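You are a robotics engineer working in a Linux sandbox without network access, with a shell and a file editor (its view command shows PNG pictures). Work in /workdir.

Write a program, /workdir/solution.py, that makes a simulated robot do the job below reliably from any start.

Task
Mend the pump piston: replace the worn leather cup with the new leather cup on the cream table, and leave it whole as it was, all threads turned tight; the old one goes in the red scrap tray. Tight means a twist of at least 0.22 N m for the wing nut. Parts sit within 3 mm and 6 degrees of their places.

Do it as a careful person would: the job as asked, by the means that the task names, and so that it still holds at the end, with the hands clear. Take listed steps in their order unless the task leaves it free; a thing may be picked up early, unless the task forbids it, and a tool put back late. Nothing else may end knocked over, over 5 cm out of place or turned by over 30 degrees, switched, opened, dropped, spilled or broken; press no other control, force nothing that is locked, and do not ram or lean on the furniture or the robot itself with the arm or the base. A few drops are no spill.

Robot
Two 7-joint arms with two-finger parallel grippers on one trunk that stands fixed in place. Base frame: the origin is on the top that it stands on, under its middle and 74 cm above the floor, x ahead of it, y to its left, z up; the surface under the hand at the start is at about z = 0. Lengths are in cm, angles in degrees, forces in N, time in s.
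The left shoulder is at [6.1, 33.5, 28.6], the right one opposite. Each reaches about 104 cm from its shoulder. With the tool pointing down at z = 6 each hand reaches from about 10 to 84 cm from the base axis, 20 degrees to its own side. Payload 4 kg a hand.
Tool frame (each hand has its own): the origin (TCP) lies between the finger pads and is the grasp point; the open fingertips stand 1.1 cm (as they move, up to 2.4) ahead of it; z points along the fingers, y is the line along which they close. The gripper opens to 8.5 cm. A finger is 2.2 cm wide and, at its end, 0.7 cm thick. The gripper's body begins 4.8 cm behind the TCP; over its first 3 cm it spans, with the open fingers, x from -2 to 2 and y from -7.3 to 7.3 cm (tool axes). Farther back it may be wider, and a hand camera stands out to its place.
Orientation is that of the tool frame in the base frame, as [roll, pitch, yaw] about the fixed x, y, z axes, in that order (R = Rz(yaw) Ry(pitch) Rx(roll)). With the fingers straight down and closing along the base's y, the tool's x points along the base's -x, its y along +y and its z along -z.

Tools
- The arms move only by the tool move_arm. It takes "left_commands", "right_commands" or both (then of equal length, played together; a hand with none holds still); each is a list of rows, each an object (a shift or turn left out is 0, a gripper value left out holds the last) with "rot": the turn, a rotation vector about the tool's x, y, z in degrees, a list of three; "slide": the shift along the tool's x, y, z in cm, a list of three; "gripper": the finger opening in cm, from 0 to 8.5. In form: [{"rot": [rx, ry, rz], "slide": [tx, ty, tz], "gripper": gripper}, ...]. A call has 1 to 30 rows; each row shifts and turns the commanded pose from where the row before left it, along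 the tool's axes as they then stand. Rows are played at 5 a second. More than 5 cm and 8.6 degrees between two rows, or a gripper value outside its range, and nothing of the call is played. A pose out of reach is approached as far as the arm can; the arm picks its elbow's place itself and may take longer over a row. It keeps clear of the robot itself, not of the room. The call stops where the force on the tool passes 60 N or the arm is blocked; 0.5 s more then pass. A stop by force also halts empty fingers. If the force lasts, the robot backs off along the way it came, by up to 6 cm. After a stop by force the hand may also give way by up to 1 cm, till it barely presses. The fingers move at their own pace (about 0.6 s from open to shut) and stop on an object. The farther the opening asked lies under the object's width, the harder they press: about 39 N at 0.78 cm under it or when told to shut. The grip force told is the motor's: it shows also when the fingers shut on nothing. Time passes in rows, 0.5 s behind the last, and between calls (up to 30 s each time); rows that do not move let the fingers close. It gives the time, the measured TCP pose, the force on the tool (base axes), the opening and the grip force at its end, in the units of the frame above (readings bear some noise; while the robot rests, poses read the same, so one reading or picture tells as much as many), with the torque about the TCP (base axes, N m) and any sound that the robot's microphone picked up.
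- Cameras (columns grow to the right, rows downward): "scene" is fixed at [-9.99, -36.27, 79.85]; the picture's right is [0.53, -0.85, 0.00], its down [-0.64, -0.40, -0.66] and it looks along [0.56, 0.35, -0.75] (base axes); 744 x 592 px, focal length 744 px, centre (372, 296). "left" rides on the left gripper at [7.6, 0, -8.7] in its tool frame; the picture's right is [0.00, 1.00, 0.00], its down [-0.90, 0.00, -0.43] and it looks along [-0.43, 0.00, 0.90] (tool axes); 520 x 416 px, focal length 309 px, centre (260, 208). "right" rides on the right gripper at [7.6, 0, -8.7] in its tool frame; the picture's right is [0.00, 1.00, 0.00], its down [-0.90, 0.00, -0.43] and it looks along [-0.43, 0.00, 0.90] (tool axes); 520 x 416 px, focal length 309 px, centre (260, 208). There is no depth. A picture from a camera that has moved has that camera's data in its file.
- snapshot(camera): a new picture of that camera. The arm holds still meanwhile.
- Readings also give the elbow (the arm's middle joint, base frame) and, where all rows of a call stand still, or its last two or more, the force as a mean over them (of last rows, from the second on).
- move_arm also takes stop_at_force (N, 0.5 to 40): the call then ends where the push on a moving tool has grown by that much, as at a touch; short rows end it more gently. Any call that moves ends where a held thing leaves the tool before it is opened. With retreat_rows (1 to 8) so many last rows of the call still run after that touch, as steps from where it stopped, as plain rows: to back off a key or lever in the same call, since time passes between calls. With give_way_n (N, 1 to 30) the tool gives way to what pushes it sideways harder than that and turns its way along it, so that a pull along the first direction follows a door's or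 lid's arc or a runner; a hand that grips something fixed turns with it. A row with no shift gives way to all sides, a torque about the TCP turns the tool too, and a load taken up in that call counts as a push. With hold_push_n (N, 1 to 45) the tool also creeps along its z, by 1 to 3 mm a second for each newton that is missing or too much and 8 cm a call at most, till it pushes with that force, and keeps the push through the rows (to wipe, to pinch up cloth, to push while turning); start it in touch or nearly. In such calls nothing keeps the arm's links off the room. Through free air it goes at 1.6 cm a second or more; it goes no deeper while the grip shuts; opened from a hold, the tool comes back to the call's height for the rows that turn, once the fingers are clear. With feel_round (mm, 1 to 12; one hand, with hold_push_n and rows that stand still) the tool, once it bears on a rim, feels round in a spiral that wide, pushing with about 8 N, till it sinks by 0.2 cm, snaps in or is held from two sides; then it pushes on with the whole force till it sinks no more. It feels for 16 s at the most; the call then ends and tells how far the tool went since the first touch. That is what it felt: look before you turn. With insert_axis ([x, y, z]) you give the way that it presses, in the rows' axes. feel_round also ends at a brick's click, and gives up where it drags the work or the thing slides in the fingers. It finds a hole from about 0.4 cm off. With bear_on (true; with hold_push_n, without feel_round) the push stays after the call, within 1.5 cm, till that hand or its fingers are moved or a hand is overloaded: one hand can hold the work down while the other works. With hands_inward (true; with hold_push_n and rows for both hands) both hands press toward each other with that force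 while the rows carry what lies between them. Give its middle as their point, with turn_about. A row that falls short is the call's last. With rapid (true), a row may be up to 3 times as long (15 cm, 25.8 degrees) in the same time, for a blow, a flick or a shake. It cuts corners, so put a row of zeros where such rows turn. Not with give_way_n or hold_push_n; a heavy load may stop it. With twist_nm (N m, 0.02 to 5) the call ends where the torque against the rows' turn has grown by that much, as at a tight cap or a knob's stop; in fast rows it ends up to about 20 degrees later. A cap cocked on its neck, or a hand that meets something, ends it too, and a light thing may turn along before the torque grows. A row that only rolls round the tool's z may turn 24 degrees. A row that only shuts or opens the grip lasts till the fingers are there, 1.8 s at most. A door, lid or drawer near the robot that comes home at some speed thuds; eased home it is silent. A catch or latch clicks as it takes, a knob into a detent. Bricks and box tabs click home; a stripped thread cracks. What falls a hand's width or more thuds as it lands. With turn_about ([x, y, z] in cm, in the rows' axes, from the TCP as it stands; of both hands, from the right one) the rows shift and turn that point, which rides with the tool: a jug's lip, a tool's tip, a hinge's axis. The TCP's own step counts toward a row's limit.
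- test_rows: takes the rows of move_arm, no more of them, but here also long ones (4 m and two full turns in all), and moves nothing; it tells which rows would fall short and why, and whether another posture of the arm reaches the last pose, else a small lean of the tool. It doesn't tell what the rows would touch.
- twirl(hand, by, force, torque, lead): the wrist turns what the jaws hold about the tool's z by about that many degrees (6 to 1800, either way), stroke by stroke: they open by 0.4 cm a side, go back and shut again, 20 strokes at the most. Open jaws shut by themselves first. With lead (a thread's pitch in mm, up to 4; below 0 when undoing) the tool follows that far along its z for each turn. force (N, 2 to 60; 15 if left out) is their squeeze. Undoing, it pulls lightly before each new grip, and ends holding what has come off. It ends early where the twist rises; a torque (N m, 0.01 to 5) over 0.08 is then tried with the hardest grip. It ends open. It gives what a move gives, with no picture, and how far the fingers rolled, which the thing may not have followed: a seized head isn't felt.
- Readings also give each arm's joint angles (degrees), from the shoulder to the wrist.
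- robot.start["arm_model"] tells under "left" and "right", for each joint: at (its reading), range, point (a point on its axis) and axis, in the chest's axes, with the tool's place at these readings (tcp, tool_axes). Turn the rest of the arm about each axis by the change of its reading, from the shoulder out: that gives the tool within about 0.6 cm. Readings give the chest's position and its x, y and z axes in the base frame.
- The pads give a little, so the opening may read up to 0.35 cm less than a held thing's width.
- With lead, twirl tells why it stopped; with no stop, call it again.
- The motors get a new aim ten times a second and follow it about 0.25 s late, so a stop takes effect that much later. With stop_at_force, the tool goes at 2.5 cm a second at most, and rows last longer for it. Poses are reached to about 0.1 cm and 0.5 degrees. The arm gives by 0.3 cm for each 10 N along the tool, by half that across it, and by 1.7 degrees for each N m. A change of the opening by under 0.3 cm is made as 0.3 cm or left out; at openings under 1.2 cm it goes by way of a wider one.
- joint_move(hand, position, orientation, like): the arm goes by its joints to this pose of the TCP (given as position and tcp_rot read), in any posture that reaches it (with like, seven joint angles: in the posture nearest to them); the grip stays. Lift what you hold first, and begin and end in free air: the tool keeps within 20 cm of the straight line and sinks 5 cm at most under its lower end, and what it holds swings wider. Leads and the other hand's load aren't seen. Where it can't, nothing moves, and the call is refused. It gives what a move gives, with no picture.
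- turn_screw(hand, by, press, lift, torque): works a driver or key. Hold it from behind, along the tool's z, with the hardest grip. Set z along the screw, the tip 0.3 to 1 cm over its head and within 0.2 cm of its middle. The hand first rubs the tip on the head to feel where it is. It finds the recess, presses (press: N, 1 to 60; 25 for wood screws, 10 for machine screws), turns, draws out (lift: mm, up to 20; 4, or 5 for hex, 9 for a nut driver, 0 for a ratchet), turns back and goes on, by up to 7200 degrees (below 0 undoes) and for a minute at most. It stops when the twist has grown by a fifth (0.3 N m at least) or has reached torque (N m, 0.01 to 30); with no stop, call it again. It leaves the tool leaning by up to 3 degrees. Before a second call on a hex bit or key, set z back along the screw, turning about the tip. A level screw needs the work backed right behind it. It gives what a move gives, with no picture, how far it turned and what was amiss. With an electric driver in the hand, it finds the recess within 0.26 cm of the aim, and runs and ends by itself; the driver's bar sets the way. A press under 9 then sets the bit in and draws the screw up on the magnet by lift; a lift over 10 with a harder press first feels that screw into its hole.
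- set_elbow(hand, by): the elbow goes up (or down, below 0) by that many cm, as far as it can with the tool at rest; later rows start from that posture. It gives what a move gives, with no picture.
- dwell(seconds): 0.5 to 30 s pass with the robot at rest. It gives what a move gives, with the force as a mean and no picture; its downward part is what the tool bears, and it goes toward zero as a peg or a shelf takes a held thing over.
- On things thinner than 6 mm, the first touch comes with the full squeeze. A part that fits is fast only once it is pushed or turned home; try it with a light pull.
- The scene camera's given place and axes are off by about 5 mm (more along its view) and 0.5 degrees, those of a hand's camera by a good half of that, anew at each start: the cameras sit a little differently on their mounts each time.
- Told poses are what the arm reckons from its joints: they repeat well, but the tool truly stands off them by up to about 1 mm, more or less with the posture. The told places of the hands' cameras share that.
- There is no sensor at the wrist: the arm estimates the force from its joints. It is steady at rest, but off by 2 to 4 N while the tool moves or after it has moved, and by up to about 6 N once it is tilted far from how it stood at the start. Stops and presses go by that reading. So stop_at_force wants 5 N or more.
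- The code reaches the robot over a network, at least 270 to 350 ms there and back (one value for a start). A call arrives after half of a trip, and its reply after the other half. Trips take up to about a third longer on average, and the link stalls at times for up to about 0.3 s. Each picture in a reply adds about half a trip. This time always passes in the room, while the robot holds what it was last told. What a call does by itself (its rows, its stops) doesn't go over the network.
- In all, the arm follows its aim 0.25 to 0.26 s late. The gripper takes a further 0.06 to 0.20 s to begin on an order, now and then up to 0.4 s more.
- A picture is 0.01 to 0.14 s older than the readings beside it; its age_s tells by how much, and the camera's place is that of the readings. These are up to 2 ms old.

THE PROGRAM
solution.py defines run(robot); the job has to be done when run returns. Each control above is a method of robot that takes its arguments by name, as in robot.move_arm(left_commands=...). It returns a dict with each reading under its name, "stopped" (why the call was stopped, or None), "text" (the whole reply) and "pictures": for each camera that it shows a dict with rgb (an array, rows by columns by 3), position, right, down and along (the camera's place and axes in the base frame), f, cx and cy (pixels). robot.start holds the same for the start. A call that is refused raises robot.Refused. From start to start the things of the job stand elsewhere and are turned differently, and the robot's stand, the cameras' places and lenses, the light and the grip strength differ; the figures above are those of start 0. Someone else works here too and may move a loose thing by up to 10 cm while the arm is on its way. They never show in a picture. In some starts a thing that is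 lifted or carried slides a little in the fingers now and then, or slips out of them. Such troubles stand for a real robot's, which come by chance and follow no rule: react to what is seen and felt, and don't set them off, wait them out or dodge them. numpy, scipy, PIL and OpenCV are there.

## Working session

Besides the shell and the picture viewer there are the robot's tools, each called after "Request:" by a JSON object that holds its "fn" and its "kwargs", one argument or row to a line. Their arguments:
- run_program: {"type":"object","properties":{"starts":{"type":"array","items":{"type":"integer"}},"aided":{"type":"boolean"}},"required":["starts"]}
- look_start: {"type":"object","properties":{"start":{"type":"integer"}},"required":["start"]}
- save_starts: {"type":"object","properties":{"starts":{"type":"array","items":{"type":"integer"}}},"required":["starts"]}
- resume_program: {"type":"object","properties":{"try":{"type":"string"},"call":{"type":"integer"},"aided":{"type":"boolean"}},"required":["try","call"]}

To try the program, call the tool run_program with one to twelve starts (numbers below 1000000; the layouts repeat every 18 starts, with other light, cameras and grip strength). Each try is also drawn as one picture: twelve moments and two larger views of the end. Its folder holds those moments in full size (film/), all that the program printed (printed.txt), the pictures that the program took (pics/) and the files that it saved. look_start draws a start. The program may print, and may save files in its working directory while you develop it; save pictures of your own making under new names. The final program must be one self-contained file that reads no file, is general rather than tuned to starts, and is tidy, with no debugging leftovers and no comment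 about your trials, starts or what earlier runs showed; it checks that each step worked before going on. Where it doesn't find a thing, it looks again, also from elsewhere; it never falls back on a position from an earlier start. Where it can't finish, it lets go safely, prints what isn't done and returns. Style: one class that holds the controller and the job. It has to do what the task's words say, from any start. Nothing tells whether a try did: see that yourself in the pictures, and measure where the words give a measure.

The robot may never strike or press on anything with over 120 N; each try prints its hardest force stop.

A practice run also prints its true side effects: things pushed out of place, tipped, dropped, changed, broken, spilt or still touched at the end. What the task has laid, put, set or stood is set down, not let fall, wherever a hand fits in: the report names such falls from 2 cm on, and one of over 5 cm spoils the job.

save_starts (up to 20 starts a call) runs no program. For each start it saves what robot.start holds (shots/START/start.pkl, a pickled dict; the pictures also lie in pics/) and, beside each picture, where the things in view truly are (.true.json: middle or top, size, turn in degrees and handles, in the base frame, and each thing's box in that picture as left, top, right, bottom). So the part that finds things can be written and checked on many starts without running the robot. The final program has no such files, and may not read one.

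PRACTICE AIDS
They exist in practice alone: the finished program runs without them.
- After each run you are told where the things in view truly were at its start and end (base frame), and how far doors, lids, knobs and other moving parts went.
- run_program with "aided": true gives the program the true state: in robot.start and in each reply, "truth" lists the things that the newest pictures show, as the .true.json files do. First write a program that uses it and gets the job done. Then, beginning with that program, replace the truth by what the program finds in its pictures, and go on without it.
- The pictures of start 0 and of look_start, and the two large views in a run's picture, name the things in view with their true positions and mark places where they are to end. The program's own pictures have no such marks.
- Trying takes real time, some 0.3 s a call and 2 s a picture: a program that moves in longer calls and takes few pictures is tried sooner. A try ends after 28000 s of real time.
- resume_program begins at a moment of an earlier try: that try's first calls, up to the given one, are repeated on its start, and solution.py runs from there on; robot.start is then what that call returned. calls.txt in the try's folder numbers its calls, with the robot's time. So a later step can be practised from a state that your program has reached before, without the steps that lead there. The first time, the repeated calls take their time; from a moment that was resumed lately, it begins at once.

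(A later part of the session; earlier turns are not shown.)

View /tmp/a.png

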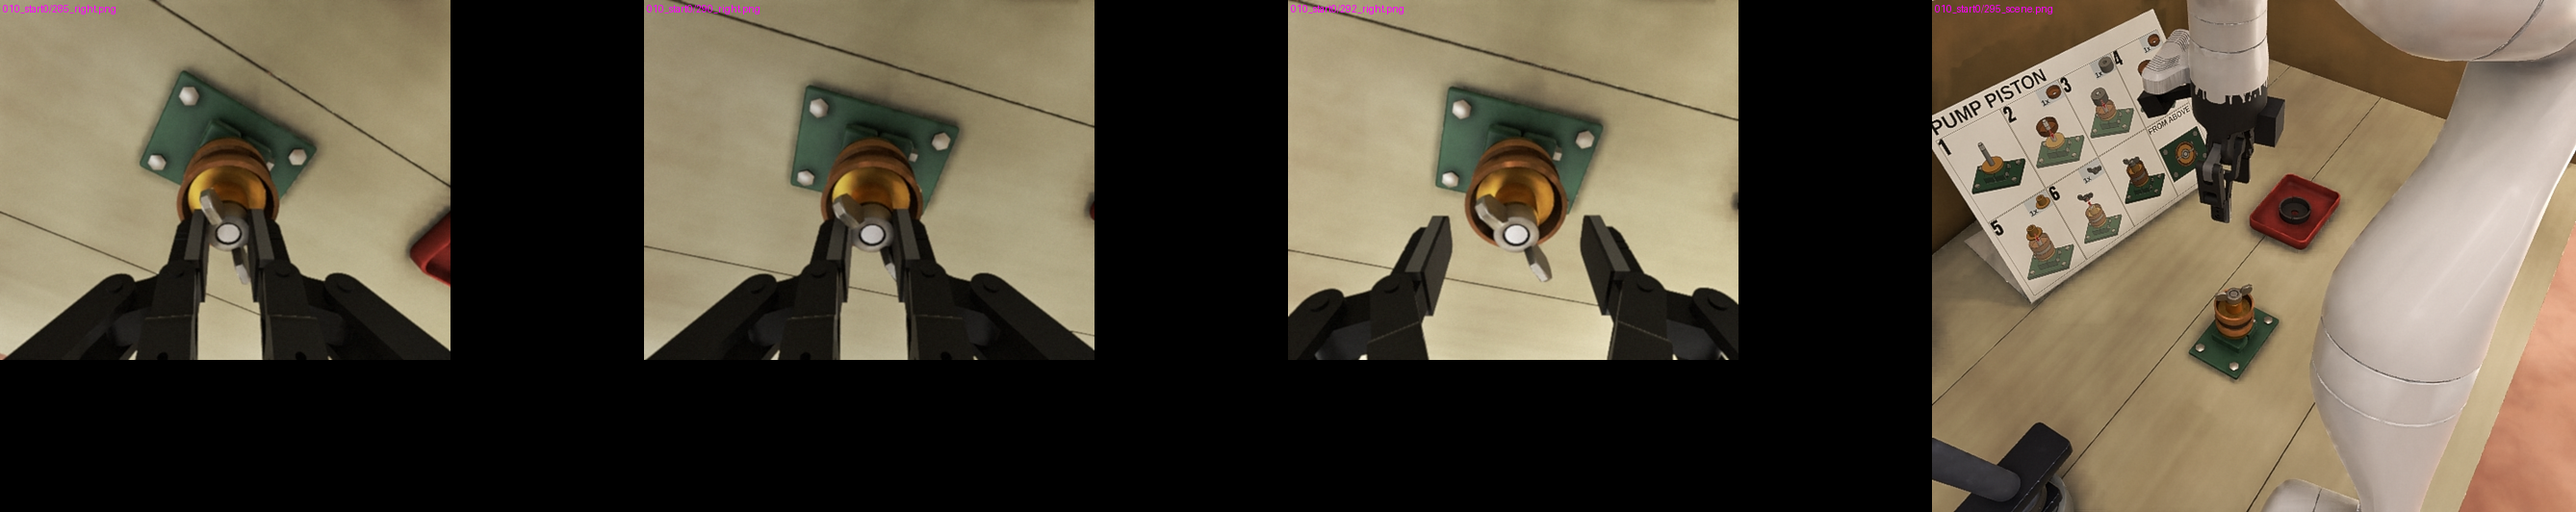

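```bash
cd /workdir; ls; ls runs; cat dev/base.py; cat solution.py | head -150
```

```text
dev
pics
runs
shots
solution.py
start0
002_start0
003_start0
004_start0
005_start0
006_start0
007_start0
008_start0
009_start0
010_start0
import numpy as np, pickle, time
from scipy.spatial.transform import Rotation as Rot
def down(psi, tilt=0):
    return Rot.from_euler('z',psi,degrees=True).as_matrix()@np.diag([-1.,1,-1])@Rot.from_euler('y',tilt,degrees=True).as_matrix()
class B:
    def __init__(s,robot):
        s.r=robot; s.last=robot.start; s.n=0; s.shots=[]
    def pose(s,h):
        return np.array(s.last[h+'_position'],float),Rot.from_euler('xyz',s.last[h+'_tcp_rot'],degrees=True).as_matrix()
    def call(s,name,**k):
        o=getattr(s.r,name)(**k)
        if 'right_position' in o: s.last=o
        return o
    def rows(s,h,p,R=None,step=4.,turn=8.,g=None):
        p0,R0=s.pose(h)
        R=R0 if R is None else R
        rv=Rot.from_matrix(R0.T@R).as_rotvec(degrees=True); d=np.array(p)-p0
        n=int(max(1,np.ceil(np.linalg.norm(d)/step),np.ceil(np.linalg.norm(rv)/turn)))
        out=[]
        for i in range(n):
            Ri=R0@Rot.from_rotvec(rv*i/n,degrees=True).as_matrix()
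            row={'rot':(rv/n).tolist(),'slide':(Ri.T@d/n).tolist()}
            if g is not None: row['gripper']=g
            out.append(row)
        return out
    def go(s,h,p,R=None,step=4.,turn=8.,g=None,**k):
        rows=s.rows(h,p,R,step,turn,g)
        for i in range(0,len(rows),30):
            o=s.call('move_arm',**{h+'_commands':rows[i:i+30]},**k)
            if o['stopped']: break
        s.say(h,o,'go '+str(np.round(p,2)))
        return o
    def say(s,h,o,tag=''):
        print(tag,'| t',o.get('time'),'p',o[h+'_position'],'r',o[h+'_tcp_rot'],'F',o[h+'_wrist_force'],'M',o[h+'_moment'],'gap',o[h+'_finger_gap'],'gf',o[h+'_gripper_force'],'j',o[h+'_joint angles'],'STOP',o['stopped'])
        extra=[l for l in o['text'].split('\n') if not l.startswith(('left_','right_','time','chest')) and 'joints allow' not in l]
        if extra: print('    ',extra)
    def snap(s,c,tag=''):
        o=s.call('snapshot',camera=c)
        s.shots.append((tag,c,o['pictures'][c],{k:v for k,v in s.last.items() if k not in('pictures',)}))
        return o
    def truth(s,name,o=None):
        t=(o or s.last)['truth']
        t=t['things'] if isinstance(t,dict) and 'things' in t else t
        return [x for x in t if x['name']==name]
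    def save(s):
        pickle.dump(s.shots,open('shots.pkl','wb'))
    def tr(s,name,o=None,zmax=99,zmin=-1):
        t=[x for x in s.truth(name,o) if zmin<x['centre'][2]<zmax]
        return t[0] if t else None
    def mv(s,h,rows,tag='',watch=None,**k):
        o=s.call('move_arm',**{h+'_commands':rows},**k)
        w=[(t['centre'],t['yaw'],t['tilt']) for t in s.truth(watch,o)] if watch else ''
        print(tag,o['time'],o[h+'_position'],o[h+'_tcp_rot'],'F',o[h+'_wrist_force'],'M',o[h+'_moment'],o[h+'_finger_gap'],o[h+'_gripper_force'],'j2',o[h+'_joint angles'][1],w,[l for l in o['text'].split('\n') if not l.startswith(('left','right','time','chest'))] or '')
        return o
    def to(s,h,p,R=None,tag='to',watch=None,step=4.,turn=8.,g=None,fine=0,**k):
        rows=s.rows(h,p,R,step,turn,g)
        for i in range(0,len(rows),30):
            o=s.mv(h,rows[i:i+30],tag,watch,**k)
            if o['stopped']: return o
        for i in range(fine):
            if np.linalg.norm(s.pose(h)[0]-p)<0.04: break
            o=s.mv(h,s.rows(h,p,R),tag+' fine',watch)
        return o
import numpy as np, pickle, time
from scipy.spatial.transform import Rotation as Rot
def down(psi, tilt=0):
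    return Rot.from_euler('z',psi,degrees=True).as_matrix()@np.diag([-1.,1,-1])@Rot.from_euler('y',tilt,degrees=True).as_matrix()
class B:
    def __init__(s,robot):
        s.r=robot; s.last=robot.start; s.n=0; s.shots=[]
    def pose(s,h):
        return np.array(s.last[h+'_position'],float),Rot.from_euler('xyz',s.last[h+'_tcp_rot'],degrees=True).as_matrix()
    def call(s,name,**k):
        o=getattr(s.r,name)(**k)
        if 'right_position' in o: s.last=o
        return o
    def rows(s,h,p,R=None,step=4.,turn=8.,g=None):
        p0,R0=s.pose(h)
        R=R0 if R is None else R
        rv=Rot.from_matrix(R0.T@R).as_rotvec(degrees=True); d=np.array(p)-p0
        n=int(max(1,np.ceil(np.linalg.norm(d)/step),np.ceil(np.linalg.norm(rv)/turn)))
        out=[]
        for i in range(n):
            Ri=R0@Rot.from_rotvec(rv*i/n,degrees=True).as_matrix()
            row={'rot':(rv/n).tolist(),'slide':(Ri.T@d/n).tolist()}
            if g is not None: row['gripper']=g
            out.append(row)
        return out
    def go(s,h,p,R=None,step=4.,turn=8.,g=None,**k):
        rows=s.rows(h,p,R,step,turn,g)
        for i in range(0,len(rows),30):
            o=s.call('move_arm',**{h+'_commands':rows[i:i+30]},**k)
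            if o['stopped']: break
        s.say(h,o,'go '+str(np.round(p,2)))
        return o
    def say(s,h,o,tag=''):
        print(tag,'| t',o.get('time'),'p',o[h+'_position'],'r',o[h+'_tcp_rot'],'F',o[h+'_wrist_force'],'M',o[h+'_moment'],'gap',o[h+'_finger_gap'],'gf',o[h+'_gripper_force'],'j',o[h+'_joint angles'],'STOP',o['stopped'])
        extra=[l for l in o['text'].split('\n') if not l.startswith(('left_','right_','time','chest')) and 'joints allow' not in l]
        if extra: print('    ',extra)
    def snap(s,c,tag=''):
        o=s.call('snapshot',camera=c)
        s.shots.append((tag,c,o['pictures'][c],{k:v for k,v in s.last.items() if k not in('pictures',)}))
        return o
    def truth(s,name,o=None):
        t=(o or s.last)['truth']
        t=t['things'] if isinstance(t,dict) and 'things' in t else t
        return [x for x in t if x['name']==name]
    def save(s):
        pickle.dump(s.shots,open('shots.pkl','wb'))
    def tr(s,name,o=None,zmax=99,zmin=-1):
        t=[x for x in s.truth(name,o) if zmin<x['centre'][2]<zmax]
        return t[0] if t else None
    def mv(s,h,rows,tag='',watch=None,**k):
        o=s.call('move_arm',**{h+'_commands':rows},**k)
        w=[(t['centre'],t['yaw'],t['tilt']) for t in s.truth(watch,o)] if watch else ''
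        print(tag,o['time'],o[h+'_position'],o[h+'_tcp_rot'],'F',o[h+'_wrist_force'],'M',o[h+'_moment'],o[h+'_finger_gap'],o[h+'_gripper_force'],'j2',o[h+'_joint angles'][1],w,[l for l in o['text'].split('\n') if not l.startswith(('left','right','time','chest'))] or '')
        return o
    def to(s,h,p,R=None,tag='to',watch=None,step=4.,turn=8.,g=None,fine=0,**k):
        rows=s.rows(h,p,R,step,turn,g)
        for i in range(0,len(rows),30):
            o=s.mv(h,rows[i:i+30],tag,watch,**k)
            if o['stopped']: return o
        for i in range(fine):
            if np.linalg.norm(s.pose(h)[0]-p)<0.04: break
            o=s.mv(h,s.rows(h,p,R),tag+' fine',watch)
        return o
def run(robot):
    b=B(robot); h='right'; N='wing nut'
    b.last=b.call('dwell',seconds=0.5)
    c=np.array([35,-6.59,0])
    b.to(h,c+[0,0,13.9],down(0))
    b.to(h,c+[0,0,13.9],down(-40),watch=N,fine=1)
    b.to(h,c+[0,0,12.6],tag='touch',watch=N,step=0.1,stop_at_force=6)
    z=b.pose(h)[0][2]
    for k in range(14):
        o=b.mv(h,[{'rot':[0,0,12],'slide':[0,0,0.0875/15]}]*15,f'stroke{k}',N,twist_nm=0.3)
        if o['stopped']: break
        if k==0:
            b.mv(h,[{'slide':[0,0,-0.1]}]*2,'pull',N); b.mv(h,[{'slide':[0,0,0.2]}],'unpull',N)
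        z-=0.0875
        b.mv(h,[{'gripper':6.2}]+[{'rot':[0,0,-12]}]*15,'back')
        b.to(h,c+[0,0,z],down(-40))
        b.mv(h,[{'gripper':0}],'grip')
    b.snap(h)
    for i in range(14):
        o=b.mv(h,[{'rot':[0,0,4]}],'tight',N)
        if o['right_moment'][2]>1.0: break
    b.snap(h)
    b.mv(h,[{'gripper':6.2}],'open',N)
    b.snap(h)
    b.to(h,c+[0,0,30])
    b.to('left',[28,27,60],down(0))
    b.snap('scene')
    print(b.last['text'])
    b.save()
```

```bash
cd /workdir; cat shots/0/pics/000_scene.true.json; cat shots/0/pics/000_scene.json; cat dev/sheet.py; ls runs/008_start0/pics | head -80
```

```text
{"time_s": 0.0, "things": [{"name": "leather cup", "centre": [35.0, -6.5, 5.0], "size": [5.6, 5.6, 1.6], "yaw": 0.0, "tilt": 0, "foot_top_z": [4.2, 5.8], "box": [326, 360, 372, 389]}, {"name": "piston spacer", "centre": [35.0, -6.5, 5.7], "size": [4.4, 4.4, 2.2], "yaw": 0.0, "tilt": 0, "foot_top_z": [4.6, 6.8], "box": [332, 370, 367, 381]}, {"name": "leather cup", "centre": [12.2, -1.9, 0.8], "size": [5.6, 5.6, 1.6], "yaw": -97.0, "tilt": 0, "foot_top_z": [0.0, 1.6], "box": [178, 486, 229, 538]}, {"name": "brass follower", "centre": [35.0, -6.5, 8.4], "size": [4.4, 4.4, 2.4], "yaw": 0.0, "tilt": 0, "foot_top_z": [7.2, 9.6], "box": [331, 342, 367, 370]}, {"name": "wing nut", "centre": [35.0, -6.5, 10.6], "size": [5.2, 2.1, 2.1], "yaw": 0.0, "tilt": 0, "foot_top_z": [9.6, 11.7], "box": [335, 321, 362, 356]}, {"name": "worn leather cup", "centre": [35.0, -6.5, 7.6], "size": [5.6, 5.6, 1.6], "yaw": 0.0, "tilt": 0, "foot_top_z": [6.8, 8.4], "box": [326, 334, 372, 377]}, {"name": "pump scrap", "top": [62.0, -1.5, 0.4], "size": [13.4, 10.4], "yaw": 0.0}, {"name": "leaflet", "centre": [46.0, 28.8, 13.3], "size": [42.0, 19.3, 26.5], "yaw": -10.0, "tilt": 0, "foot_top_z":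 [0.0, 26.5], "box": [0, 17, 336, 351]}, {"name": "red scrap tray", "centre": [62.0, -1.5, 1.2], "size": [14.0, 11.0, 2.4], "yaw": 0.0, "tilt": 0, "foot_top_z": [0.0, 2.4], "box": [367, 201, 472, 289]}]}{"position": [-9.99, -36.27, 79.85], "right": [0.5299, -0.8481, 0.0], "down": [-0.6383, -0.3988, -0.6584], "along": [0.5584, 0.3489, -0.7527], "f": 743.6, "cx": 372.0, "cy": 296.0, "age_s": 0.049}import sys,glob
from PIL import Image, ImageDraw
def sheet(files,out,cols=3,scale=1.0,crop=None):
    ims=[Image.open(f).convert('RGB') for f in files]
    if crop: ims=[i.crop(crop) for i in ims]
    w=int(max(i.width for i in ims)*scale);h=int(max(i.height for i in ims)*scale)
    W=Image.new('RGB',(w*cols,h*((len(ims)+cols-1)//cols)))
    for k,(i,f) in enumerate(zip(ims,files)):
        i=i.resize((int(i.width*scale),int(i.height*scale)),Image.LANCZOS)
        ImageDraw.Draw(i).text((3,3),'/'.join(f.split('/')[-3::2]),fill=(255,0,255))
        W.paste(i,((k%cols)*w,(k//cols)*h))
    W.save(out)
if __name__=='__main__':
    import argparse
    a=argparse.ArgumentParser();a.add_argument('f',nargs='+');a.add_argument('-o',default='/tmp/a.png');a.add_argument('-c',type=int,default=3);a.add_argument('-s',type=float,default=1);a.add_argument('--crop')
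    a=a.parse_args(); sheet(a.f,a.o,a.c,a.s,tuple(map(int,a.crop.split(','))) if a.crop else None)
069_right.json
069_right.png
075_right.json
075_right.png
080_right.json
080_right.png
082_right.json
082_right.png
087_right.json
087_right.png
089_right.json
089_right.png
096_right.json
096_right.png
098_right.json
098_right.png
106_right.json
106_right.png
109_right.json
109_right.png
112_right.json
112_right.png
117_right.json
117_right.png
119_right.json
119_right.png
121_right.json
121_right.png
131_scene.json
131_scene.png
```

```bash
cd /workdir; python dev/sheet.py runs/008_start0/pics/*_right.png -c 4 -s 0.9 -o /tmp/a.png; python dev/sheet.py runs/002_start0/pics/*_right.png -c 4 -s 0.9 -o /tmp/b.png; python dev/sheet.py shots/{0,1,2,3,4,5,6,7,8}/pics/000_scene.png -c 3 -s 0.85 -o /tmp/c.png
```

```text
(no output)
```

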